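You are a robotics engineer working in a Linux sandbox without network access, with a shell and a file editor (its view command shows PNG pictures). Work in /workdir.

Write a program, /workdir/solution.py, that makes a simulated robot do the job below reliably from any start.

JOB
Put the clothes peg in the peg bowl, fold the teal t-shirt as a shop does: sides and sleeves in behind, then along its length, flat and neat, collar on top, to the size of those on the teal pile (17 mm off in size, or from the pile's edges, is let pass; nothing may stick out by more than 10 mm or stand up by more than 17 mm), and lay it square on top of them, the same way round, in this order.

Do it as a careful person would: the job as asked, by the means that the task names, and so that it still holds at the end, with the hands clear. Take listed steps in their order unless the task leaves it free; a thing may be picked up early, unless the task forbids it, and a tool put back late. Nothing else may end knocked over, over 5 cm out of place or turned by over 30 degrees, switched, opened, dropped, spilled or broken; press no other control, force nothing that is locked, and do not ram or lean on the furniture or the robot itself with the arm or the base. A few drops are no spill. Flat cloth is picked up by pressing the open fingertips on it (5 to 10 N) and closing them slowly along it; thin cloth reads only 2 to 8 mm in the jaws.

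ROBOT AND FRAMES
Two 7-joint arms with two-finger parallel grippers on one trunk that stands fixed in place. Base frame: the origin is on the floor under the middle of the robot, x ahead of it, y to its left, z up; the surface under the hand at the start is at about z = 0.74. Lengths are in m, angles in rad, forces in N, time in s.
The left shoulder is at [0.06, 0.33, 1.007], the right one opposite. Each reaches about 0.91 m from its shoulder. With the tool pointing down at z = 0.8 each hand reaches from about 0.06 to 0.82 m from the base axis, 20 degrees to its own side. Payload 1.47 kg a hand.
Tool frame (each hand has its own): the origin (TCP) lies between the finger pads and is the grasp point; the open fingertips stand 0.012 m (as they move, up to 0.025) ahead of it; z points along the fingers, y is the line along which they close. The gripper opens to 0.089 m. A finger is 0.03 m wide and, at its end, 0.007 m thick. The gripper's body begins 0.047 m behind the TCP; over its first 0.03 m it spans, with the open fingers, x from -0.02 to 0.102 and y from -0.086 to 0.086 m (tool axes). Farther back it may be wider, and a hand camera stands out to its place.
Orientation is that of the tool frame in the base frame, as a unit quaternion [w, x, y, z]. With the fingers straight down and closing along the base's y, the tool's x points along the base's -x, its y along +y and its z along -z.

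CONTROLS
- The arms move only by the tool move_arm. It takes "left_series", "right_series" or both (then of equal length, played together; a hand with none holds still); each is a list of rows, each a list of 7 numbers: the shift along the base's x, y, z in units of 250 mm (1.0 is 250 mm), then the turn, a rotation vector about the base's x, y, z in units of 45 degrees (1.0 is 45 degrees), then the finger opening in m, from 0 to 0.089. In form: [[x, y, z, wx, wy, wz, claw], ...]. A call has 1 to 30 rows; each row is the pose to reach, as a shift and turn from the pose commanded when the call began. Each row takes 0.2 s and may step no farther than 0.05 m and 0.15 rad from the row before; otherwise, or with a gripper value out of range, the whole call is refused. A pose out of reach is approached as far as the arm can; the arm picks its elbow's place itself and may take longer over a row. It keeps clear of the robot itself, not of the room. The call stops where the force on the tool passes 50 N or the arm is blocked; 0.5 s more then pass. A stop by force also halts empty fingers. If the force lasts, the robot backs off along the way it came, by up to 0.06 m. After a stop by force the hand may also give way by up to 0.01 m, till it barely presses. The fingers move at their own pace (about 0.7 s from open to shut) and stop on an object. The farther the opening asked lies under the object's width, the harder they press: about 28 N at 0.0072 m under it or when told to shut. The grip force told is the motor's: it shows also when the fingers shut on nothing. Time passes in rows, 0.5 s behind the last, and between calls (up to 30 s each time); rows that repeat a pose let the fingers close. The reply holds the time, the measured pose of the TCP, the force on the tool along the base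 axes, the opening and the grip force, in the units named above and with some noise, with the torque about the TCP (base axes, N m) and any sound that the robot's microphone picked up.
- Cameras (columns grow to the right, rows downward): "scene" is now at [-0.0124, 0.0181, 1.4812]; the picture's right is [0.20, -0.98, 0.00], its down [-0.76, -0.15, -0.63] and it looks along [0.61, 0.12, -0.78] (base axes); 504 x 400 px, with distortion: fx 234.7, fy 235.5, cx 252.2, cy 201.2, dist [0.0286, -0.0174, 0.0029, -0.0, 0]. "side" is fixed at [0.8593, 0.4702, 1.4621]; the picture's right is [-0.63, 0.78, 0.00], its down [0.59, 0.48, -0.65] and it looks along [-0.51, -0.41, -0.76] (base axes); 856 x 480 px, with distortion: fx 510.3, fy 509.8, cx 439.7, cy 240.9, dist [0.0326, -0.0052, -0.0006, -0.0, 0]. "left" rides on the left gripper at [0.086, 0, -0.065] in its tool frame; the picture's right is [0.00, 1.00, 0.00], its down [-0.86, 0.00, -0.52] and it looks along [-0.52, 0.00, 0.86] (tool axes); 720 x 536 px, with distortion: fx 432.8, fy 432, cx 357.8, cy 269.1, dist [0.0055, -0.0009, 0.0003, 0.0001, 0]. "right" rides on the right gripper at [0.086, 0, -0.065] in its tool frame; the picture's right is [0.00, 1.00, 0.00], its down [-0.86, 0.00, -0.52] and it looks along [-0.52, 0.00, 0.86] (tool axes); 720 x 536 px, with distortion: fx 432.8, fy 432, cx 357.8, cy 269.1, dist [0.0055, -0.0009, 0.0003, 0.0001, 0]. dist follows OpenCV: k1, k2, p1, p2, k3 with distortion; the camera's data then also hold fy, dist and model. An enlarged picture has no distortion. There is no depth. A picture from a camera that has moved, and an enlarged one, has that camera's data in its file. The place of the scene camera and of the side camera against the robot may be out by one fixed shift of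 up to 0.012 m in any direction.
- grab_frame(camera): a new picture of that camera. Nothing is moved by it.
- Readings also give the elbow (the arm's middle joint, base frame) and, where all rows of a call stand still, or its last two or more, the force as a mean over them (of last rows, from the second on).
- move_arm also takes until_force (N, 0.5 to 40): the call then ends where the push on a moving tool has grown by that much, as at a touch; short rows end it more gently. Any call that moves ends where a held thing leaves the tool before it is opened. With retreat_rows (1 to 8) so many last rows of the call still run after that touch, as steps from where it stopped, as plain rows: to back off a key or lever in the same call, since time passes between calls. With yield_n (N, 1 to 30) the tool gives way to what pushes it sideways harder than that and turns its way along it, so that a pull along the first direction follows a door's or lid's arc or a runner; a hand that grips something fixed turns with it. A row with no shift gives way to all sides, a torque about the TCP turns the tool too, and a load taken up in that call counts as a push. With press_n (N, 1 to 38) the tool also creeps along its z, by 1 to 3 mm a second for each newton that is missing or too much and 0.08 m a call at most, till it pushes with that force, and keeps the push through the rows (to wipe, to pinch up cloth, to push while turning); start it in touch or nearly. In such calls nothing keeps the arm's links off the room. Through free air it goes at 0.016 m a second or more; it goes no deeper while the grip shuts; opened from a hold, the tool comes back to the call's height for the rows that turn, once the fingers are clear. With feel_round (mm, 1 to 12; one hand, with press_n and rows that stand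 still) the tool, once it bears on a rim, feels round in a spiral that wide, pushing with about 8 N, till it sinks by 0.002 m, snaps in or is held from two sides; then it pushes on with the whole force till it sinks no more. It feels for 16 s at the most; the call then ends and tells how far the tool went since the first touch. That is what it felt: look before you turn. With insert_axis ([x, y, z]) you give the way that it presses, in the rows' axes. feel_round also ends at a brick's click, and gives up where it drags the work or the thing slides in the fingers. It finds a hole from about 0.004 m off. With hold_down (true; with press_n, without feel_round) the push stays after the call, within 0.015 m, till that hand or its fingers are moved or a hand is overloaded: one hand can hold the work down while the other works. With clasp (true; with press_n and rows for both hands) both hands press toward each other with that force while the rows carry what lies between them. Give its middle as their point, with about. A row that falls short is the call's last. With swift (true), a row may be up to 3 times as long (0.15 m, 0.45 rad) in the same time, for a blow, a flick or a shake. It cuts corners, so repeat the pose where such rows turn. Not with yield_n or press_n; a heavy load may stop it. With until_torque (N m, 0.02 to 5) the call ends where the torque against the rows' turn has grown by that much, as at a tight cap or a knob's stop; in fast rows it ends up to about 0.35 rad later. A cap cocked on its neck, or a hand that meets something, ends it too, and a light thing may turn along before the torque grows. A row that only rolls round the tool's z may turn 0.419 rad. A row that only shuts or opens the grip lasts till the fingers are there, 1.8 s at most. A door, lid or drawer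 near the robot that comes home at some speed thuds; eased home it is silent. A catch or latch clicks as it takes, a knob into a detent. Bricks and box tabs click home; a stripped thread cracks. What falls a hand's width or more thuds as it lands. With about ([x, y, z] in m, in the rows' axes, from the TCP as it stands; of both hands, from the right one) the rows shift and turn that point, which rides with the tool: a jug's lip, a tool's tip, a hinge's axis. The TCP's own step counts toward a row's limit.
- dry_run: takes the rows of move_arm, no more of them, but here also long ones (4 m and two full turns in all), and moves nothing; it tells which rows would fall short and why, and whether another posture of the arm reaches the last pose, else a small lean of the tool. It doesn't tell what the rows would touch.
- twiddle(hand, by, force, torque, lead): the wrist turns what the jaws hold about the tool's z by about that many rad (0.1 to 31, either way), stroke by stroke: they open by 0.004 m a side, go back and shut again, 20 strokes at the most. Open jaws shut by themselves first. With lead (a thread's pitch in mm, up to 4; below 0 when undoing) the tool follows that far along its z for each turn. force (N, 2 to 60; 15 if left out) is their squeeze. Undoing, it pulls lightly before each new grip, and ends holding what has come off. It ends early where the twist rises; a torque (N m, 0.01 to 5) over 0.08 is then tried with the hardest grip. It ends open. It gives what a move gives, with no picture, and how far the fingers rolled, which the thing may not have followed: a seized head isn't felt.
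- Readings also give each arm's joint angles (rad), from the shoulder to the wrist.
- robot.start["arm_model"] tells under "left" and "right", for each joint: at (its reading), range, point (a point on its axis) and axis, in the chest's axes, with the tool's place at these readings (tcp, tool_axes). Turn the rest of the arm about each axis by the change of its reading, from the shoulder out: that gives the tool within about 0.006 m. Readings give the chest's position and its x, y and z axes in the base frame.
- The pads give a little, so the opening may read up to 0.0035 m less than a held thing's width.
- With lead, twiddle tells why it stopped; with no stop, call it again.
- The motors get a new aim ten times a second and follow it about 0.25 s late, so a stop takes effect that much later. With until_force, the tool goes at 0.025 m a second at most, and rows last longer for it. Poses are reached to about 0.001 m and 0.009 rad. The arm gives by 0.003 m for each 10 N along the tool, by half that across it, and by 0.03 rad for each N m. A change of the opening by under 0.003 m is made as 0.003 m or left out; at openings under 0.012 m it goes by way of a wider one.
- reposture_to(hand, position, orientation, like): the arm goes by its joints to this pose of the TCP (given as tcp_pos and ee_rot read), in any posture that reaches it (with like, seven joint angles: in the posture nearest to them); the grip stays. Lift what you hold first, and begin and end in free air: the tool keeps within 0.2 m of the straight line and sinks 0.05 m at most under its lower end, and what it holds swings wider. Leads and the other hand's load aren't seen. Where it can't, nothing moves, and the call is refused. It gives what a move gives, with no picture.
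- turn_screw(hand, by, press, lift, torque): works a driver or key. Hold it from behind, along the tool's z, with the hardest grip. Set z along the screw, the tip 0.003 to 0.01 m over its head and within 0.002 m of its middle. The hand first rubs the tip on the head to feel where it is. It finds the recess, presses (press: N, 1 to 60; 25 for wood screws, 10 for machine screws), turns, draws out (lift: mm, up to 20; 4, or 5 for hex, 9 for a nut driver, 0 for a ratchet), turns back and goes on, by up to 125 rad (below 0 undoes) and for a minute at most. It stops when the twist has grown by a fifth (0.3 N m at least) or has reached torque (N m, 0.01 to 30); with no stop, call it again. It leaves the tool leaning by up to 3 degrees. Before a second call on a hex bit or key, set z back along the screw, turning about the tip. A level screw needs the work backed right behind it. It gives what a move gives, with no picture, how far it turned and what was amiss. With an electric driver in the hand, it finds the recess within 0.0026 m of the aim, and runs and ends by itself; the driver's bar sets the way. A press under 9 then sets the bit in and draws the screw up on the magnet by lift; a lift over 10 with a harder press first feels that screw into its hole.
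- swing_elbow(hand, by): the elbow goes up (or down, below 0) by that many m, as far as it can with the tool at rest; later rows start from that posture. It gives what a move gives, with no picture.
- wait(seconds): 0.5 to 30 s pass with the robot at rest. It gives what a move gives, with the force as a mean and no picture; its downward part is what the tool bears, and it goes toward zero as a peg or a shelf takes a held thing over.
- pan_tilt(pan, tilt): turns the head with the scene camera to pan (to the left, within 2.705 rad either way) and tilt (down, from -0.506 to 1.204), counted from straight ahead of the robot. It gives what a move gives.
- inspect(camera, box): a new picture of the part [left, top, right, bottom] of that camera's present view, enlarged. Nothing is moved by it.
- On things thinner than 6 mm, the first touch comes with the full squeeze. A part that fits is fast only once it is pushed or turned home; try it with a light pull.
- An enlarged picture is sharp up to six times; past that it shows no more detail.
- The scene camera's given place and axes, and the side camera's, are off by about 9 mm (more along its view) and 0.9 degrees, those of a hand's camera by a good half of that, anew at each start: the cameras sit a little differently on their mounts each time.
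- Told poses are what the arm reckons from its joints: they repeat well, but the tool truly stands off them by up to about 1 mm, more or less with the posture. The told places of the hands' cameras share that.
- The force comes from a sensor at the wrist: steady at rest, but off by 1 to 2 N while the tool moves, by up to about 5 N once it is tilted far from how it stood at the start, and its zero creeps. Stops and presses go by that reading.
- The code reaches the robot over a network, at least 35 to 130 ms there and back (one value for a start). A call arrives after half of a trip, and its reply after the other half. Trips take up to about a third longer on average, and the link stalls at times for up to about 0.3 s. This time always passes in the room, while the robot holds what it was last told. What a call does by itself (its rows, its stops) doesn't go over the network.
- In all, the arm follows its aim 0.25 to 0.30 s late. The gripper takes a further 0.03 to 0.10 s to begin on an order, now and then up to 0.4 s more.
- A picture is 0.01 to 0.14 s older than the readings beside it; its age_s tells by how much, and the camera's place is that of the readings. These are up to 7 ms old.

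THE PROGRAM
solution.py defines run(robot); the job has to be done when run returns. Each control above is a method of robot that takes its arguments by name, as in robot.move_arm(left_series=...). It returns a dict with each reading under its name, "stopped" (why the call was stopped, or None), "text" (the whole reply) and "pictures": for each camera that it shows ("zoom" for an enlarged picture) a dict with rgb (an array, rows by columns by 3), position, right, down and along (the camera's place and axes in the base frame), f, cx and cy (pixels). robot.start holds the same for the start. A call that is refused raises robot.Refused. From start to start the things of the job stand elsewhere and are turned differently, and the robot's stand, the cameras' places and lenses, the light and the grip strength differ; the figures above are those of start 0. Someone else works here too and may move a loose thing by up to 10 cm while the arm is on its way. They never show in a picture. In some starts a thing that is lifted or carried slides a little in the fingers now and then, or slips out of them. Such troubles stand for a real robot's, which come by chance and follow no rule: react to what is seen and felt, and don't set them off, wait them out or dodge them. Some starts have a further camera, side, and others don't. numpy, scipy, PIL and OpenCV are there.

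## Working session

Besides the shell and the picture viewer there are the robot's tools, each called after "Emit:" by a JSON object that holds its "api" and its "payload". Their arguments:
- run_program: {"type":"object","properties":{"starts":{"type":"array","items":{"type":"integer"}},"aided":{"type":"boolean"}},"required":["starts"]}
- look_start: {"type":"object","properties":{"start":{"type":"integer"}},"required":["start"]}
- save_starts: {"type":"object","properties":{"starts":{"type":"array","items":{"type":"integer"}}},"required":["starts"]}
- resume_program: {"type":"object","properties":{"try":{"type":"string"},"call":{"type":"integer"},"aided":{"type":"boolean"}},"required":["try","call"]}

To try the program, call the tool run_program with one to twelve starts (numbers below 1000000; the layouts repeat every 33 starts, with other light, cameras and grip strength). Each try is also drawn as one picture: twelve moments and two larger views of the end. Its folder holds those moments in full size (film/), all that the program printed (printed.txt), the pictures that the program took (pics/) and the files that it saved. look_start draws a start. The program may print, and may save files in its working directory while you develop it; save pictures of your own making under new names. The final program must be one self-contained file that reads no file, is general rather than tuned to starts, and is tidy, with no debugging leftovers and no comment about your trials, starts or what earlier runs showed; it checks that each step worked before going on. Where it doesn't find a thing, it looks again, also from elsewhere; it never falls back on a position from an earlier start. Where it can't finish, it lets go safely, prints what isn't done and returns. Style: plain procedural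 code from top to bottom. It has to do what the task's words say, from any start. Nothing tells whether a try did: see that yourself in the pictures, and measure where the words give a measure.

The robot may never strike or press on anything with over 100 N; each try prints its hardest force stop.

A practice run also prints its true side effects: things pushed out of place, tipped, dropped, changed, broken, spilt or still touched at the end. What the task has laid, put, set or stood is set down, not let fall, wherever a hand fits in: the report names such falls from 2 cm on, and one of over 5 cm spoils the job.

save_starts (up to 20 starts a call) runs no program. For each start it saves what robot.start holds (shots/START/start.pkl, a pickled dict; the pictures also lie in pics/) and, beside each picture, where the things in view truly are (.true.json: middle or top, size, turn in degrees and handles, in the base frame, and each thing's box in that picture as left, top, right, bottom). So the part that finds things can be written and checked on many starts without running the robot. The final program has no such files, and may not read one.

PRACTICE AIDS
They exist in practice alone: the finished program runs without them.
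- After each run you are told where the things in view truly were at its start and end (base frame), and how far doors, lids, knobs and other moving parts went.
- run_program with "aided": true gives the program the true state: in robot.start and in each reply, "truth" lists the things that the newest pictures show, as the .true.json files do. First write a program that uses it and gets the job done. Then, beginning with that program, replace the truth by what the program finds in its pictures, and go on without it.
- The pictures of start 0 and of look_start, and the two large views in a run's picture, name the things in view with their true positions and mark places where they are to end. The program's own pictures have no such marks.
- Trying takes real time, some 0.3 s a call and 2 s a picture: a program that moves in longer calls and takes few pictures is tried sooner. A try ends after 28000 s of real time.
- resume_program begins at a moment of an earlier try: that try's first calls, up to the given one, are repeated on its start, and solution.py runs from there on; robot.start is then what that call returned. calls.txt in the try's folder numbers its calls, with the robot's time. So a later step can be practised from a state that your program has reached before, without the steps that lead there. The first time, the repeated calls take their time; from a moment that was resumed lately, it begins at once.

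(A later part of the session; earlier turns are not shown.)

```bash
cd /workdir; cat src/a_base.py src/b_see.py src/c_calib.py
```

```text
"""Put the clothes peg in its bowl, fold the teal t-shirt and lay it on the pile.

Lengths are in metres, angles in degrees. A heading is a direction on the table, counted from +x toward +y.
"""
from types import SimpleNamespace

import cv2
import numpy as np
from scipy import ndimage
from scipy.optimize import least_squares
from scipy.spatial import cKDTree
from scipy.spatial.transform import Rotation

HANDS = ("left", "right")
SIDE = {"left": 1, "right": -1}
SHOULDER = {hand: np.array([0.06, 0.33 * SIDE[hand], 1.007]) for hand in HANDS}
WRIST_AT = 0.247                            # wrist behind the TCP
WRIST_NEAR = (0.20, 0.26)                   # its least distance from the other and from its own shoulder
WRIST_FAR = 0.628                           # its greatest distance from its own shoulder
GRIPPER_CORNERS = [(x, y * side, -0.075) for x, y in ((-0.025, 0.055), (0.105, 0.03)) for side in (1, -1)]
CAMERA_AT = np.array([0.086, 0.0, -0.065])  # hand camera in the tool frame
CAMERA_PITCH = 31.2
TIP = 0.024                                 # fingertips ahead of the TCP, jaws near shut
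OPEN = 0.089
TABLE_Z = 0.74
UP = np.array([0.0, 0.0, 1.0])

PILE_HEIGHT, BOWL_HEIGHT, BOWL_RADIUS = 0.042, 0.044, 0.063
# The left half of the spread shirt as (along from the hem, across), with its sleeve and without.
SHIRT_SHAPE = [(0, 0.155), (0.255, 0.155), (0.24, 0.195), (0.33, 0.24), (0.395, 0.135), (0.435, 0.05)]
BODY_SHAPE = [(0, 0.155), (0.37, 0.15), (0.395, 0.135), (0.435, 0.05)]
NECK_SHAPE = (0, 0.03, 0.05, 0.062, 0.09), (-0.009, -0.007, 0, -0.012, -0.026)  # its top edge, from the middle out
HALF_WIDTH, HEM_HALF_WIDTH = 0.087, 0.076

ME = SimpleNamespace(robot=None, now=None, claw=None, mount={}, wood={}, table=None, bowl=None, pile=None)


class Unfinished(Exception):
    """A step of the job that could not be done."""


# ---------------------------------------------------------------- geometry

def toward(heading):
    return np.array([np.cos(np.radians(heading)), np.sin(np.radians(heading))])


def heading_of(vector):
    return float(np.degrees(np.arctan2(vector[1], vector[0])))


def wrap(angle, period=360):
    return (angle + period / 2) % period - period / 2


def length(vector):
    return np.linalg.norm(vector, axis=-1)


def at(xy, height):
    """The point that high above the table."""
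    return np.array([xy[0], xy[1], TABLE_Z + height])


def to_world(frame, points):
    """Frames are (x, y, heading); their own axes run along the heading and to its left."""
    axes = np.array([toward(frame[2]), toward(frame[2] + 90)])
    return np.asarray(points) @ axes + frame[:2]


def to_frame(frame, points):
    axes = np.array([toward(frame[2]), toward(frame[2] + 90)])
    return (np.asarray(points)[..., :2] - frame[:2]) @ axes.T


def spin(angle):
    return Rotation.from_euler("z", angle, degrees=True)


def swing(heading, angle):
    """The turn that swings hanging fingertips toward a heading."""
    return Rotation.from_rotvec(np.radians(angle) * np.append(toward(heading - 90), 0))


def down(yaw, pitch=0.0):
    """Fingers down, closing across yaw, with the camera on that side and the tips swung toward it."""
    return swing(yaw, pitch) * spin(yaw) * Rotation.from_euler("x", 180, degrees=True)


# ---------------------------------------------------------------- arms

def other(hand):
    return HANDS[hand == "left"]


def bearing(hand, point):
    return heading_of(np.asarray(point)[:2] - SHOULDER[hand][:2])


def distance(hand, point):
    return length(np.asarray(point)[..., :2] - SHOULDER[hand][:2])


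def wrist_span(hand, tip, turn):
    """How far the arm has to stretch from shoulder to wrist, for one turn of the tool or many."""
    axis = turn.apply(UP)
    arm = tip - (WRIST_AT + TIP) * axis - SHOULDER[hand]
    along = np.sum(arm * axis, -1)
    return np.hypot(along, length(arm - along[..., None] * axis) - 0.076)


def headroom(points):
    """How high points are above the table, or above the pile or the bowl where these stand."""
    taken = False if ME.pile is None else (outside(ME.pile, points) < 0.03) | (length(points[..., :2] - ME.bowl) < 0.085)
    return points[..., 2] - TABLE_Z - BOWL_HEIGHT * taken


def leaned(hand, tip, turn):
    """The tool's turn, leaned as little as lets the arm reach there with wrist and gripper clear of everything."""
    angles, offsets = np.radians(np.mgrid[0:101:2, 0:360:15].reshape(2, -1))
    across = np.radians(bearing(hand, tip) - 90) + offsets
    turns = Rotation.from_rotvec(angles[:, None] * np.column_stack([np.cos(across), np.sin(across), 0 * across])) * turn
    wrists = tip - (WRIST_AT + TIP) * turns.apply(UP)
    faults = [wrist_span(hand, tip, turns) - WRIST_FAR]
    faults += [2 * (WRIST_NEAR[side == hand] - length(wrists - SHOULDER[side])) for side in HANDS]
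    faults += [3 * (0.008 - headroom(tip + turns.apply(corner))) for corner in GRIPPER_CORNERS]
    cost = 60 * np.maximum(faults, 0).sum(0) + angles * (1 + 0.5 * np.abs(np.sin(offsets)))
    return turns[int(cost.argmin())]


def easy_yaw(hand, point, yaw):
    """Of the two yaws with the same closing line, the one with the camera away from the shoulder."""
    heading = bearing(hand, point)
    return heading + wrap(yaw - heading, 180)


def command(name, **arguments):
    reply = getattr(ME.robot, name)(**arguments)
    if "left_tcp_pos" in reply:
        ME.now = reply
    return reply


def turn_of(hand):
    w, x, y, z = ME.now[hand + "_ee_rot"]
    return Rotation.from_quat([x, y, z, w])


def tip_of(hand):
    return np.array(ME.now[hand + "_tcp_pos"]) + TIP * turn_of(hand).apply(UP)


def force_on(hand):
    return np.array(ME.now[hand + "_contact_force"])


def jaws(hand):
    return ME.now[hand + "_grip_width"]


def pose(tip=None, turn=None, claw=None):
    """A way point of the fingertips; what is left out stays as it was."""
    return tip, turn, claw


def rows_for(ways, step, turn_step):
    """Cut each hand's way points into equally many rows of (TCP, turn, opening)."""
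    last = {hand: (tip_of(hand), turn_of(hand), ME.claw[hand]) for hand in ways}
    rows = {hand: [] for hand in ways}
    for index in range(max(map(len, ways.values()))):
        goal, count = {}, 1
        for hand, way in ways.items():
            given = way[min(index, len(way) - 1)]
            goal[hand] = [old if new is None else new for old, new in zip(last[hand], given)]
            angle = (goal[hand][1] * last[hand][1].inv()).magnitude()
            shift = length(goal[hand][0] - last[hand][0]) + TIP * angle
            count = max(count, int(np.ceil(shift / step)), int(np.ceil(angle / turn_step)))
        for hand in ways:
            (tip0, turn0, _), (tip1, turn1, claw) = last[hand], goal[hand]
            rotation = (turn1 * turn0.inv()).as_rotvec()
            for part in np.arange(1, count + 1) / count:
                turn = Rotation.from_rotvec(rotation * part) * turn0
                rows[hand].append((tip0 + (tip1 - tip0) * part - TIP * turn.apply(UP), turn, claw))
        last = goal
    return rows


def move(ways, step=0.042, **options):
    """Run the fingertips of one or both hands through way points. True if they all arrive."""
    rows = rows_for(ways, step, 0.38 if options.get("swift") else 0.135)
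    for first in range(0, len(next(iter(rows.values()))), 30):
        series = {}
        for hand in ways:
            origin, back = np.array(ME.now[hand + "_tcp_pos"]), turn_of(hand).inv()
            part = rows[hand][first:first + 30]
            series[hand + "_series"] = [
                [*map(float, (tcp - origin) / 0.25), *map(float, (turn * back).as_rotvec() / (np.pi / 4)), float(claw)]
                for tcp, turn, claw in part]
            ME.claw[hand] = part[-1][2]
        reply = command("move_arm", **series, **options)
        if reply["stopped"] or "out of reach" in reply["text"]:
            return False
    return True


def travel(hand, tip, turn):
    """Go through free air to a pose, arriving with the elbow up and all joints far from their ends."""
    sign, heading = -SIDE[hand], bearing(hand, tip)
    roll = wrap(heading - heading_of((swing(heading, -lean_of(turn, heading)) * turn).apply([1, 0, 0])))
    like = [sign * np.radians(heading), 0.0, 0.0, 1.4, 0.0, 1.4, sign * np.radians(roll)]
    x, y, z, w = map(float, turn.as_quat())
    try:
        reply = command("reposture_to", hand=hand, position=[*map(float, tip - TIP * turn.apply(UP))],
                        orientation=[w, x, y, z], like=[*map(float, like)])
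        if not reply["stopped"]:
            return True
    except ME.robot.Refused:
        pass
    return move({hand: [pose(tip, turn)]})


def lean_of(turn, heading):
    axis = turn.apply(UP)
    return np.degrees(np.arctan2(axis[:2] @ toward(heading), -axis[2]))


def parking(hand):
    return np.array([0.22, 0.60 * SIDE[hand]])


def park(hand):
    """Stand a hand beside the robot, out of the way and out of the head's view."""
    travel(hand, at(parking(hand), 0.27), down(45 * SIDE[hand]))


# ---------------------------------------------------------------- pictures

def picture(camera):
    """A new picture, with a hand camera's place corrected for how it sits on its mount."""
    return remounted(camera, ME.robot.grab_frame(camera=camera)["pictures"][camera], ME.mount.get(camera, np.zeros(6)))


def remounted(camera, told, error):
    axes = np.array([told["right"], told["down"], told["along"]])
    lens = np.array([[told["f"], 0, told["cx"]], [0, told.get("fy", told["f"]), told["cy"]], [0, 0, 1]])
    return SimpleNamespace(camera=camera, told=told, rgb=told["rgb"], lens=lens,
                           dist=np.array(told.get("dist", np.zeros(5)), float),
                           place=np.array(told["position"]) + error[:3] @ axes,
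                           axes=Rotation.from_rotvec(error[3:]).as_matrix().T @ axes)


def project(view, points):
    local = (np.asarray(points) - view.place) @ view.axes.T
    depth = np.maximum(local[..., 2], 1e-3)
    x, y = np.clip(local[..., 0] / depth, -1.6, 1.6), np.clip(local[..., 1] / depth, -1.6, 1.6)
    k1, k2, p1, p2, k3 = view.dist
    r2 = x * x + y * y
    gain = 1 + r2 * (k1 + r2 * (k2 + r2 * k3))
    bent = np.stack([x * gain + 2 * p1 * x * y + p2 * (r2 + 2 * x * x),
                     y * gain + 2 * p2 * x * y + p1 * (r2 + 2 * y * y)], -1)
    return bent * np.diag(view.lens)[:2] + view.lens[:2, 2]


def rays(view, pixels):
    flat = cv2.undistortPoints(np.asarray(pixels, float).reshape(-1, 1, 2), view.lens, view.dist).reshape(-1, 2)
    return np.column_stack([flat, np.ones(len(flat))]) @ view.axes


def on_level(view, pixels, height):
    """Where pixels lie on a level that high above the table."""
    ray = rays(view, pixels)
    return (view.place + ray * (TABLE_Z + height - view.place[2]) / ray[:, 2:])[:, :2]


def look(hand, spot, yaw=None, height=0.48):
    """A picture from above a spot, the hand camera looking straight down if the arm reaches that."""
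    yaw = bearing(hand, spot) if yaw is None else yaw
    heading = bearing(hand, spot)
    for slant in range(0, 50, 4):
        turn = swing(heading, slant) * down(yaw, CAMERA_PITCH)
        camera = at(spot, 0) - height * swing(heading, slant).apply(-UP)
        tip = camera + turn.apply(TIP * UP - CAMERA_AT)
        if wrist_span(hand, tip, turn) <= WRIST_FAR:
            break
    travel(hand, tip, turn)
    if ME.claw[hand] < OPEN:
        move({hand: [pose(claw=OPEN)]})
    return picture(hand)


def begin(robot):
    ME.robot, ME.now, ME.mount, ME.wood, ME.pile = robot, robot.start, {}, {}, None
    ME.claw = {hand: jaws(hand) for hand in HANDS}


# ---------------------------------------------------------------- seeing

def tints(view):
    """Per pixel: how much greener, bluer and brighter than the table's wood it is, as logarithms."""
    logs = np.log(cv2.GaussianBlur(view.rgb.astype(np.float32), (0, 0), 0.7) + 6)
    tint = np.dstack([logs[..., 1] - logs[..., 0], logs[..., 2] - logs[..., 0], logs.mean(2)])
    pixels = np.mgrid[:tint.shape[1]:6, :tint.shape[0]:6].reshape(2, -1).T
    ahead = pixels[length(on_level(view, pixels, 0) - [0.65, 0.15]) < 0.45]
    warm = tint[ahead[:, 1], ahead[:, 0]]
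    warm = warm[(warm[:, 1] < -0.08) & (warm[:, 1] < warm[:, 0] - 0.07) & (warm[:, 2] > 3.9)]
    if len(warm) > 300:
        warm = warm[warm[:, 1] < np.percentile(warm[:, 1], 30) + 0.12]
        ME.wood[view.camera] = np.median(warm[warm[:, 2] >= np.percentile(warm[:, 2], 35)], axis=0)
    return tint - ME.wood.get(view.camera, np.float32([-0.15, -0.38, 5.0]))


def unhidden(view):
    """The pixels that a hand camera's own open fingers leave free, or all pixels of the head camera."""
    rows, columns = np.indices(view.rgb.shape[:2])
    if view.camera not in HANDS:
        return rows >= 0
    x, y = (columns - view.lens[0, 2]) / view.lens[0, 0], (rows - view.lens[1, 2]) / view.lens[1, 1]
    return (y < 0.17) | (np.abs(x) < 0.39) | (np.abs(x) > 0.68 + 0.6 * (y - 0.17))


def plan_view(view, middle, reach, cell, height=0.0):
    """The picture as a square map round a spot: tints, and which cells show teal cloth, white, or anything."""
    steps = np.arange(-reach, reach, cell)
    points = np.stack(np.meshgrid(middle[0] + steps, middle[1] + steps, [TABLE_Z + height], indexing="ij"), -1)[:, :, 0]
    pixels = project(view, points).astype(np.float32)
    tint = cv2.remap(tints(view), pixels, None, cv2.INTER_LINEAR)
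    seen = cv2.remap(unhidden(view).astype(np.float32), pixels, None, cv2.INTER_LINEAR) > 0.99
    green, blue, bright = np.moveaxis(tint, 2, 0)
    return SimpleNamespace(xy=points[..., :2], cell=cell, seen=seen, green=green, blue=blue, bright=bright,
                           teal=seen & (green > 0.47) & (blue > 0.6),
                           white=seen & (green > 0.05) & (green <= 0.47) & (blue > 0.2) & (bright > -0.5),
                           wood=seen & (np.abs(green) < 0.09) & (np.abs(blue) < 0.2) & (bright > -0.6))


def disc(radius):
    return cv2.getStructuringElement(cv2.MORPH_ELLIPSE, (2 * int(round(radius)) + 1,) * 2)


def opened(mask, radius):
    return cv2.morphologyEx(mask.astype(np.uint8), cv2.MORPH_OPEN, disc(radius)) > 0


def closed(mask, radius):
    return cv2.morphologyEx(mask.astype(np.uint8), cv2.MORPH_CLOSE, disc(radius)) > 0


def grown(mask, radius):
    return cv2.dilate(mask.astype(np.uint8), disc(radius)) > 0


def blobs(mask, cell, least):
    """The connected parts of a mask with at least that area, largest first."""
    count, labels, stats, _ = cv2.connectedComponentsWithStats(mask.astype(np.uint8))
    order = sorted(range(1, count), key=lambda label: -stats[label, cv2.CC_STAT_AREA])
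    return [labels == label for label in order if stats[label, cv2.CC_STAT_AREA] * cell ** 2 >= least]


def border(chart, blob):
    cells = max(cv2.findContours(blob.astype(np.uint8), cv2.RETR_EXTERNAL, cv2.CHAIN_APPROX_NONE)[0], key=len)[:, 0]
    return chart.xy[cells[:, 1], cells[:, 0]]


def box(frame, size):
    return SimpleNamespace(frame=np.array(frame, float), size=np.array(size, float))


def outside(area, points):
    """How far points lie outside a box; below zero inside it."""
    over = np.abs(to_frame(area.frame, points)) - area.size / 2
    return length(np.maximum(over, 0)) + np.minimum(over.max(-1), 0)


def smallest_box(points, heading):
    """The least rectangle round points, with the one of its four headings that is nearest to the given one."""
    angle = cv2.minAreaRect(np.float32(points * 1000))[2]
    frame = np.array([0, 0, heading + wrap(angle - heading, 90)])
    local = to_frame(frame, points)
    return box([*to_world(frame, (local.max(0) + local.min(0)) / 2), frame[2]], np.ptp(local, axis=0))


def find_table(chart):
    tops = blobs(opened(ndimage.binary_fill_holes(closed(chart.wood, 2)), 0.05 / chart.cell), chart.cell, 0.2)
    if not tops:
        return None
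    table = smallest_box(chart.xy[tops[0]], 0)
    local = to_frame(table.frame, chart.xy[tops[0]])
    ends = []
    for axis in (0, 1):
        lanes = np.round(local[:, 1 - axis] / 0.02)
        ends.append(np.percentile([(-local[lanes == lane, axis].min(), local[lanes == lane, axis].max())
                                   for lane in np.unique(lanes)], 60, axis=0) * [-1, 1])
    return box([*to_world(table.frame, np.mean(ends, axis=1)), table.frame[2]], np.ptp(ends, axis=1))


def find_bowl(chart, table):
    """The middle of a reddish ring of the bowl's size round a pale patch; a part of it may be hidden."""
    steps = np.arange(-int(0.07 / chart.cell), int(0.07 / chart.cell) + 1) * chart.cell
    radius = np.hypot(*np.meshgrid(steps, steps))

    def mean_in(shape, values):
        return cv2.filter2D(np.float32(values * chart.seen), -1, np.float32(shape / shape.sum()))

    red = np.clip(-chart.green / 0.25, 0, 1)
    pale = mean_in(radius < BOWL_RADIUS - 0.01, np.clip(chart.blue / 0.25, 0, 1) * (chart.green < 0.4))
    ring = mean_in(np.abs(radius - BOWL_RADIUS + 0.003) < 0.003, red) - mean_in(radius < BOWL_RADIUS - 0.01, red)
    score = ring * pale * (outside(table, chart.xy) < 0)
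    return chart.xy.reshape(-1, 2)[score.argmax()] if score.max() > 0.12 else None


def find_print(chart, table):
    """The points of the largest white patch that is set in teal cloth."""
    for blob in blobs(opened(chart.white & (outside(table, chart.xy) < 0), 0.004 / chart.cell), chart.cell, 0.0015):
        around = grown(blob, 0.016 / chart.cell) & ~grown(blob, 0.008 / chart.cell)
        if chart.teal[around].mean() > 0.55 and blob.sum() * chart.cell ** 2 < 0.008:
            return chart.xy[blob]
    return None


def pegness(chart):
    """How much darker and yellower than the wood round it each cell is."""
    score = np.where(chart.seen, -chart.blue - 0.6 * chart.bright, 0).astype(np.float32)
    weight = chart.wood.astype(np.float32)
    sigma = 0.025 / chart.cell
    usual = cv2.GaussianBlur(score * weight, (0, 0), sigma) / (cv2.GaussianBlur(weight, (0, 0), sigma) + 1e-3)
    return score - usual


def find_peg(chart, table, bowl):
    """A slim dark bar of a peg's size on the bare table, as a box."""
    bare = (outside(table, chart.xy) < -0.006) & (length(chart.xy - bowl) > 0.066) & chart.seen
    bare &= ~grown(chart.green > 0.25, 0.004 / chart.cell)
    score = np.where(bare, pegness(chart), 0)
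    best, peg = 0, None
    for blob in blobs(closed(score > 0.16, 0.004 / chart.cell), chart.cell, 0.0003):
        points = chart.xy[blob]
        spread, axes = np.linalg.eigh(np.cov(points.T))
        wide, long = np.sqrt(12 * spread)
        worth = np.mean(score[blob] + np.maximum(-chart.blue[blob], 0)) * np.exp(
            -((long - 0.075) / 0.025) ** 2 - ((wide - 0.02) / 0.015) ** 2)
        if worth > max(best, 0.04):
            best, peg = worth, box([*points.mean(0), heading_of(axes[:, 1])], [long, wide])
    return peg


# ---------------------------------------------------------------- camera mounts

def ray_gaps(first, second, pixels1, pixels2):
    """By how much the rays through paired pixels miss each other at a likely height above the table."""
    gap, lower = (on_level(first, pixels1, height) - on_level(second, pixels2, height) for height in (0.03, 0.005))
    slope = np.column_stack([gap - lower, np.full(len(gap), 0.0003)])
    gap = np.column_stack([gap, np.zeros(len(gap))])
    return gap - slope * (np.sum(gap * slope, 1) / np.sum(slope ** 2, 1))[:, None]


def landmarks(view):
    """Distinct spots in a hand camera's picture that lie on or near the table."""
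    grey = np.log(view.rgb.astype(np.float32).mean(2) + 10)
    grey = np.uint8(np.clip(128 + 250 * (grey - cv2.GaussianBlur(grey, (0, 0), 12)), 0, 255))
    spots, looks = cv2.SIFT_create(2500, contrastThreshold=0.025).detectAndCompute(grey, np.uint8(unhidden(view)))
    return np.array([spot.pt for spot in spots]), looks


def mount_error(views):
    """The shift and turn of a hand camera on its mount that make its pictures agree with each other."""
    found, pairs = [landmarks(view) for view in views], []
    for i in range(len(views)):
        for j in range(i):
            matches = [(a.queryIdx, a.trainIdx) for a, b in cv2.BFMatcher().knnMatch(found[i][1], found[j][1], k=2)
                       if a.distance < 0.8 * b.distance]
            if matches:
                pixels = [found[k][0][index] for k, index in zip((i, j), np.transpose(matches))]
                near = length(on_level(views[i], pixels[0], 0.02) - on_level(views[j], pixels[1], 0.02)) < 0.05
                if near.any():
                    pairs.append((i, j, pixels[0][near], pixels[1][near]))
    if sum(len(pair[2]) for pair in pairs) < 30:
        return None

    def gaps(error):
        fixed = [remounted(view.camera, view.told, error) for view in views]
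        return np.vstack([ray_gaps(fixed[i], fixed[j], a, b) for i, j, a, b in pairs])

    error, usual = np.zeros(6), np.repeat([0.004, 0.007], 3)
    for scale in (0.008, 0.004, 0.002, 0.001, 0.0007, 0.0007):
        weights = 1 / (1 + (length(gaps(error)) / scale) ** 2)
        error = least_squares(lambda e: np.append(gaps(e) * weights[:, None], 0.001 * e / usual), error, x_scale=usual).x
    return error if (weights > 0.5).sum() >= 20 and np.all(np.abs(error) < 4 * usual) else None
```

```bash
cd /workdir; cat src/d_cloth.py src/e_peg.py
```

```text
# ---------------------------------------------------------------- seeing the shirt

def behind_pile(view, chart):
    """The cells of a map that the pile covers in this picture."""
    drop = view.place[2] - TABLE_Z
    return np.any([outside(ME.pile, chart.xy + (view.place[:2] - chart.xy) * height / drop) < 0.014
                   for height in (0, PILE_HEIGHT)], axis=0)


def shirt_in(chart, near):
    """The patch of teal cloth, with its print, that lies nearest to a spot."""
    cloth = ndimage.binary_fill_holes(closed(chart.teal | (opened(chart.white, 3) & grown(chart.teal, 4)), 1))
    cloth |= chart.white & ndimage.binary_fill_holes(closed(chart.teal, 0.03 / chart.cell))
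    parts = blobs(opened(cloth, 0.003 / chart.cell), chart.cell, 0.004)
    return min(parts, key=lambda blob: np.percentile(length(chart.xy[blob] - near), 10)) if parts else None


def rough_shirt():
    """The shirt's middle as the head camera shows it."""
    for hand in HANDS:
        clear_way(hand)
    for _ in head_views():
        view = picture("scene")
        chart = plan_view(view, ME.table.frame[:2], 0.85, 0.004, 0.015)
        chart.teal &= (outside(ME.table, chart.xy) < 0.01) & (outside(ME.pile, chart.xy) > 0.035)
        parts = blobs(opened(chart.teal, 2), chart.cell, 0.006)
        if parts:
            return chart.xy[parts[0]].mean(0)
    raise Unfinished("the shirt was not found")


def see_shirt(hand, near, yaw=None, height=0.5, level=0.004, whole=True):
    """A map of the shirt from as many pictures as it takes to show all of it, or None."""
    chart, spot = None, near
    for _ in range(4):
        view = look(hand, spot, yaw, height)
        new = plan_view(view, near, 0.6, 0.0015, level)
        new.teal &= ~behind_pile(view, new)
        if chart is not None:
            for name in ("teal", "white", "bright", "seen"):
                setattr(new, name, np.where(chart.seen, getattr(chart, name), getattr(new, name)))
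        chart = new
        chart.cloth = shirt_in(chart, near)
        if chart.cloth is None:
            return None
        cut = blobs(grown(chart.cloth, 4) & ~chart.seen, chart.cell, 0)
        if not cut or not whole:
            break
        spot = chart.xy[cut[0]].mean(0)
    chart.outline = border(chart, chart.cloth)
    chart.points = chart.xy[chart.cloth]
    return chart


def extreme(outline, heading, near=None, within=0.06):
    """The outline's point that lies farthest along a heading, of all or of those round a spot."""
    if near is not None:
        gaps = length(outline - near)
        outline = outline[gaps < max(within, gaps.min() + 0.02)]
    depth = outline @ toward(heading)
    return outline[(depth > depth.max() - 0.002) & (length(outline - outline[depth.argmax()]) < 0.02)].mean(0)


def inward_at(shirt, tip, radius=0.04):
    return heading_of(shirt.points[length(shirt.points - tip) < radius].mean(0) - tip)


def inside_shape(half, points, margin=0.0):
    """How deep points lie inside a symmetric shape given by its left half, less a margin."""
    corners = np.array(half + [(along, -across) for along, across in half[::-1]], np.float32) * 1000
    flat = np.reshape(points, (-1, 2)) * 1000
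    depth = [cv2.pointPolygonTest(corners, (float(u), float(v)), True) for u, v in flat]
    return np.reshape(depth, np.shape(points)[:-1]) / 1000 - margin


def fit_shirt(shirt):
    """Match the shape of a spread shirt: its frame from the hem's middle toward the collar, and the misfit area."""
    cell = 4 * shirt.cell
    cloth = np.float32(shirt.cloth[::4, ::4])
    grid = np.moveaxis(np.mgrid[-50:51, -50:51], 0, -1) * cell
    weights = np.float32(0.5 * (inside_shape(SHIRT_SHAPE, grid + [0.22, 0]) > 0)
                         + 0.5 * (inside_shape(BODY_SHAPE, grid + [0.22, 0]) > 0))
    best = 0, None
    for heading in range(-180, 180, 4):
        score = cv2.filter2D(cloth, -1, cv2.warpAffine(weights, cv2.getRotationMatrix2D((50, 50), heading, 1), (101, 101)))
        if score.max() > best[0]:
            middle = shirt.xy[::4, ::4].reshape(-1, 2)[score.argmax()]
            best = score.max(), np.array([*(middle - 0.22 * toward(heading)), heading])
    frame = least_squares(lambda frame: inside_shape(SHIRT_SHAPE, to_frame(frame, shirt.outline[::4])), best[1],
                          loss="cauchy", f_scale=0.006, x_scale=[0.01, 0.01, 2], diff_step=1e-3).x
    local = to_frame(frame, shirt.xy[::4, ::4])
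    near = length(local - [0.22, 0]) < 0.42
    missing = (inside_shape(BODY_SHAPE, local[near], 0.012) > 0) & (cloth[near] == 0)
    extra = (inside_shape(SHIRT_SHAPE, local[near], -0.015) < 0) & (cloth[near] > 0)
    return frame, (missing.sum() + extra.sum()) * cell ** 2


def true_axis(shirt, frame):
    """The frame of a flat shirt, set to run from midway between its sides at the hem to the middle of its collar."""
    local = to_frame(frame, shirt.outline)
    hem = np.mean([edge_at(local, 1, along) - edge_at(local, -1, along) for along in (0.04, 0.07, 0.1)]) / 2
    across = np.arange(-0.14, 0.14, 0.002)
    top = np.array([edge_at(local[:, ::-1], 1, spot, 0.002) for spot in across])
    fits = []
    for middle in np.arange(-0.05, 0.05, 0.001):
        near = np.abs(across - middle) < 0.085
        rest = top[near] - np.interp(np.abs(across[near] - middle), *NECK_SHAPE)
        line = np.polyfit(across[near] - middle, rest, 1)
        fits.append((np.abs(rest - np.polyval(line, across[near] - middle)).mean(), line[1], middle))
    misfit, *neck = min(fits)
    turn = heading_of(neck - np.array([0.07, hem]))
    start = np.array([*to_world(frame, [0.07, hem]), frame[2] + turn])
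    local = to_frame(start, shirt.outline)
    hem_edge = np.median(local[(local[:, 0] < 0) & (np.abs(local[:, 1]) < 0.1), 0])
    note("neck", np.array(neck), misfit, turn)
    return np.array([*to_world(start, [hem_edge, 0]), start[2]])


def edge_at(local, side, along, within=0.015):
    """How far an outline, given in a frame, stands out to one side at that place along the frame."""
    across = side * local[np.abs(local[:, 0] - along) < within, 1]
    return across.max() if len(across) else 0.0


# ---------------------------------------------------------------- choosing places

def clearance(points):
    """How far points on the table are from the pile, the bowl and the table's edge."""
    return np.minimum.reduce([outside(ME.pile, points) - 0.01, length(points - ME.bowl) - BOWL_RADIUS,
                              -outside(ME.table, points)])


def best_place(footprint, reaches, headings, near=None):
    """The frame in which a footprint lies clearest and the hands get to their points with least strain.

    The footprint has rows (along, across, margin), reaches have (hand, along, across, easy distance).
    """
    spots = np.mgrid[0.1:0.95:0.01, -0.7:1.0:0.01].reshape(2, -1).T
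    best, footprint = (np.inf, None), np.array(footprint)
    for heading in headings:
        turned = np.array([0, 0, heading])
        spans = np.array([distance(hand, spots + to_world(turned, point)) for hand, *point, _ in reaches])
        nearest = np.array([np.minimum(*(distance(hand, spots + to_world(turned, point)) for hand in HANDS))
                            for _, *point, _ in reaches])
        strain = np.maximum(spans - np.array([reach[3] for reach in reaches])[:, None], 0.28 - nearest)
        tried, strain = spots[strain.max(0) < 0.2], strain[:, strain.max(0) < 0.2]
        if not len(tried):
            continue
        cramp = footprint[:, 2] - clearance(tried[:, None] + to_world(turned, footprint[:, :2]))
        cost = np.exp(strain / 0.03).sum(0) + np.exp(cramp.max(1) / 0.008)
        if near is not None:
            cost += 2 * length(tried - near[:2]) + 0.003 * abs(wrap(heading - near[2]))
        if cost.min() < best[0]:
            best = cost.min(), np.array([*tried[cost.argmin()], heading])
    return best[1]


def oblong(back, front, half, margin):
    return [(along, across, margin) for along in np.linspace(back, front, 8) for across in np.linspace(-half, half, 6)]


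# ---------------------------------------------------------------- handling cloth

class Slipped(Exception):
    """The cloth is not in a hand that should hold it."""


def holds(hand):
    return ME.claw[hand] == 0 and 0.0012 < jaws(hand) < 0.02


def need_hold(*hands):
    if not all(holds(hand) for hand in hands):
        raise Slipped


def pinch(hand, edge, inward, bite=0.022, width=0.04, press=5, height=0.0, turn=None):
    """Set one fingertip on the cloth, that far in from its edge, and shut the other against it."""
    into = np.append(toward(inward), 0)
    tip = at(edge, height + 0.009) + into * (bite - width / 2)
    turn = leaned(hand, tip, turn or down(easy_yaw(hand, edge, inward + 90)))
    travel(hand, tip + 0.11 * UP, turn)
    move({hand: [pose(tip + 0.05 * UP, turn, width), pose(tip + 0.008 * UP)]})
    if press > 3:
        move({hand: [pose(at(tip, -0.008))]}, step=0.01, until_force=3.5)
        tip = tip_of(hand)
    closing = [pose(tip + into * (width - max(gap, 0.004)) / 2, claw=gap) for gap in np.linspace(width, 0, 5)[1:]]
    move({hand: [pose(tip)] * 3 + closing}, press_n=press)
    return holds(hand)


def pinch_tip(hand, tip, inward, bite=0.018, height=0.0):
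    """Pinch a corner of the cloth; far out the jaws close across the arm, along which the tool has to lean."""
    if distance(hand, tip) > 0.68:
        across = inward + wrap(bearing(hand, tip) + 90 - inward, 180)
        tip, inward = tip + 0.008 * toward(inward) - 0.006 * toward(across), across
    return pinch(hand, tip, inward, bite, height=height)


def reaching(hand, xy, height, turn=None, claw=None):
    """A way point with the tool turned as given, or in line with the arm, and leaned as reach asks."""
    tip = at(xy, height)
    return pose(tip, leaned(hand, tip, turn or down(bearing(hand, tip))), claw)


def pair_ways(frame, span, path, turns=None):
    """Way points for both hands side by side, from rows of (along, height, tilt of the tips ahead)."""
    ways = {}
    for hand in HANDS:
        spots = [to_world(frame, [along, SIDE[hand] * span / 2]) for along, _, _ in path]
        turn = turns[hand] if turns else down(bearing(hand, spots[-1]))
        ways[hand] = [reaching(hand, spot, height, swing(frame[2], tilt) * turn)
                      for spot, (_, height, tilt) in zip(spots, path)]
    return ways


def let_go(headings, claw=0.03):
    """Open on the spot and draw the fingers off the cloth, each hand toward its heading."""
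    ways = {}
    for hand, heading in headings.items():
        tip, turn, away = tip_of(hand), turn_of(hand), np.append(toward(heading), 0)
        clear = tip + 0.015 * away - 0.04 * turn.apply(UP)
        ways[hand] = [pose(point, leaned(hand, point, turn), claw) for point in
                      (tip + 0.005 * (away + UP), tip + 0.009 * (away + UP), clear, clear + 0.07 * UP)]
    move(ways, step=0.025)


# ---------------------------------------------------------------- survey

def head_views():
    """Turn the head to one view of the table after another."""
    pan, tilt = ME.robot.start["head pan, tilt"]
    for turn, nod in ((0, 0), (-0.35, 0), (0.35, 0), (0, 0.2)):
        command("pan_tilt", pan=float(pan + turn), tilt=float(min(tilt + nod, 1.2)))
        yield


def head_survey():
    """The table and roughly where the things on it are, as the head camera shows them."""
    for _ in head_views():
        view = picture("scene")
        low, high = (plan_view(view, (0.7, 0.2), 1.2, 0.004, height) for height in (0.0, 0.04))
        table = find_table(low)
        bowl, patch = (None, None) if table is None else (find_bowl(high, table), find_print(high, table))
        if bowl is not None and patch is not None:
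            return table, bowl, patch.mean(0)
    raise Unfinished("the table with the bowl and the pile was not found")


def calibrate(hand, spot):
    """Work out how the hand's camera sits from pictures of one spot, and return these corrected."""
    spot = spot + (SHOULDER[hand][:2] - spot) * max(0, 1 - 0.58 / distance(hand, spot))
    frame, views = np.array([*spot, bearing(hand, spot)]), []
    stands = (((0, 0.07), -65, 0.40), ((-0.13, 0), 0, 0.52), ((0, -0.07), 65, 0.40), ((0.04, 0), 0, 0.32),
              ((-0.05, 0.1), -30, 0.45), ((-0.05, -0.1), 30, 0.45))
    for offset, yaw, height in stands:
        views.append(look(hand, to_world(frame, offset), frame[2] + yaw, height))
        error = mount_error(views) if len(views) >= 4 else None
        if error is not None:
            ME.mount[hand] = error
            break
    return [remounted(hand, view.told, ME.mount.get(hand, np.zeros(6))) for view in views]


def true_front(table, views):
    """The table, moved so that its front edge lies where the hand cameras show it."""
    points = []
    for view in views:
        chart = plan_view(view, view.place[:2], 0.5, 0.003)
        wood = opened(chart.wood, 4)
        edge = wood & grown(opened(chart.seen & ~chart.wood & (chart.green < 0.3), 6), 2)
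        local = to_frame(table.frame, chart.xy[edge])
        points.append(local[np.abs(local[:, 0] + table.size[0] / 2) < 0.04])
    along, across = np.vstack(points).T
    if len(along) < 100:
        return table
    offset, slope = least_squares(lambda line: np.append(line[0] + line[1] * across - along, 0.1 * line[1]),
                                  [np.median(along), 0], loss="cauchy", f_scale=0.003).x
    front = np.array([*to_world(table.frame, [offset, 0]), table.frame[2] - np.degrees(slope)])
    return box([*to_world(front, [table.size[0] / 2, 0]), front[2]], table.size)


def nearer_hand(*points):
    return min(HANDS, key=lambda hand: max(max(distance(hand, p), 1.0 - distance(hand, p) * 1.2) for p in points))


def square_up(outline, heading):
    """The box round an oblong outline, turned to lie along its two long sides."""
    area = smallest_box(outline, heading)
    local = to_frame(area.frame, outline)
    sides = [local[(np.abs(local[:, 0]) < 0.33 * area.size[0]) & (side * local[:, 1] > 0)] for side in (1, -1)]
    frame = area.frame + [0, 0, np.degrees(np.mean([np.polyfit(*side.T, 1)[0] for side in sides]))]
    local = to_frame(frame, outline)
    return box([*to_world(frame, (local.max(0) + local.min(0)) / 2), frame[2]], np.ptp(local, axis=0))


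def measure_pile(near):
    """The top shirt of the pile as a box, headed from its print toward its collar."""
    for attempt in range(5):
        hand = nearer_hand(near)
        view = look(hand, near, None, 0.40 + 0.02 * attempt)
        chart = plan_view(view, near, 0.35, 0.001, PILE_HEIGHT - 0.008)
        patch = find_print(chart, box([*near, 0], [0.5, 0.5]))
        if patch is None:
            near = head_survey()[2]
            continue
        spot = patch.mean(0)
        axis = np.linalg.eigh(np.cov(patch.T))[1][:, 1]
        guess = max((box([*(spot + 0.072 * way), heading_of(way)], [0.22, 0.18]) for way in (axis, -axis)),
                    key=lambda area: chart.teal[outside(area, chart.xy) < 0].mean())
        cloth = opened(closed(chart.teal | chart.white, 2) & (outside(guess, chart.xy) < 0.016), 7)
        pile = square_up(border(chart, blobs(cloth, chart.cell, 0)[0]), guess.frame[2])
        if length(pile.frame[:2] - near) < 0.035 and chart.seen[outside(pile, chart.xy) < 0.004].all():
            return pile
        near = pile.frame[:2]
    raise Unfinished("the pile could not be measured")


def survey():
    for hand in HANDS:
        park(hand)
    table, ME.bowl, patch = head_survey()
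    views = calibrate("right", (patch + ME.bowl) / 2)
    park("right")
    views += calibrate("left", patch + [0, 0.12])
    park("left")
    ME.table = true_front(table, views)
    ME.pile = measure_pile(patch + 0.07 * toward(table.frame[2]))


# ---------------------------------------------------------------- the peg

def clear_way(hand):
    """Park the other hand unless it stands parked."""
    if length(tip_of(other(hand))[:2] - parking(other(hand))) > 0.03:
        park(other(hand))


def spot_bowl(hand):
    """Look at the bowl from above, note its place, and tell whether the peg lies in it."""
    for _ in range(3):
        view = look(hand, ME.bowl - 0.03 * toward(bearing(hand, ME.bowl)), None, 0.38)
        middle = find_bowl(plan_view(view, ME.bowl, 0.25, 0.0015, BOWL_HEIGHT), ME.table)
        if middle is not None:
            ME.bowl = middle
            chart = plan_view(view, middle, 0.06, 0.001, 0.012)
            inside = length(chart.xy - middle) < 0.044
            wooden = inside & (chart.blue < np.percentile(chart.blue[inside], 70) - 0.3)
            return bool(blobs(closed(wooden, 3), chart.cell, 0.0003))
        park(hand)
        ME.bowl = head_survey()[1]
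    raise Unfinished("the bowl was not found")


def spot_peg():
    """Where the peg lies: from the head camera, or else from the hands' cameras over the table."""
    for hand in HANDS:
        clear_way(hand)
    peg = find_peg(plan_view(picture("scene"), ME.table.frame[:2], 0.85, 0.003, 0.006), ME.table, ME.bowl)
    for hand, spot in (("right", (0.45, -0.1)), ("left", (0.45, 0.3)), ("right", (0.5, -0.45)), ("left", (0.5, 0.65))):
        if peg is None:
            clear_way(hand)
            peg = find_peg(plan_view(look(hand, np.array(spot)), spot, 0.45, 0.002, 0.006), ME.table, ME.bowl)
    return peg


def pick_peg(hand, peg):
    """Take the peg across its middle, looking at it once more from close above."""
    for _ in range(4):
        spot = peg.frame[:2]
        turn = leaned(hand, at(spot, 0.003), down(easy_yaw(hand, spot, peg.frame[2])))
        travel(hand, at(spot, 0.13), turn)
        peg = find_peg(plan_view(picture(hand), spot, 0.16, 0.001, 0.008), ME.table, ME.bowl)
        if peg is None:
            return False
        if length(peg.frame[:2] - spot) < 0.03:
            break
    spot = peg.frame[:2]
    turn = leaned(hand, at(spot, 0.003), down(easy_yaw(hand, spot, peg.frame[2])))
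    move({hand: [pose(at(spot, 0.08), turn, 0.036), pose(at(spot, 0.03))]})
    move({hand: [pose(at(spot, 0.0035))]}, step=0.015, until_force=6)
    if tip_of(hand)[2] < TABLE_Z + 0.008:
        move({hand: [pose(claw=0.0)]})
    move({hand: [pose(at(spot, 0.085))]})
    return ME.claw[hand] == 0 and 0.008 < jaws(hand) < 0.024


def set_in_bowl(hand):
    """Carry the held peg over the bowl, lower it till it touches and let go."""
    for _ in range(3):
        spot = ME.bowl
        turn = leaned(hand, at(spot, 0.005), down(bearing(hand, spot)))
        move({hand: [pose(at(spot, 0.085), turn)]})
        middle = find_bowl(plan_view(picture(hand), spot, 0.2, 0.0015, BOWL_HEIGHT), ME.table)
        ME.bowl = middle if middle is not None else head_survey()[1]
        if length(ME.bowl - spot) < 0.02:
            break
    if jaws(hand) > 0.008:
        move({hand: [pose(at(ME.bowl, 0.085)), pose(at(ME.bowl, 0.055))]})
        move({hand: [pose(at(ME.bowl, 0.003))]}, step=0.02, until_force=3)
        move({hand: [pose(claw=0.028)]})
        move({hand: [pose(at(ME.bowl, 0.13))]})


def stow_peg():
    for _ in range(6):
        peg = spot_peg()
        hand = nearer_hand(ME.bowl, ME.bowl if peg is None else peg.frame[:2])
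        clear_way(hand)
        if spot_bowl(hand):
            return
        if peg is not None and pick_peg(hand, peg):
            set_in_bowl(hand)
            if spot_bowl(hand):
                return
        if ME.claw[hand] < OPEN:
            move({hand: [pose(claw=OPEN)]})
        park(hand)
    raise Unfinished("the peg is not in the bowl")
```

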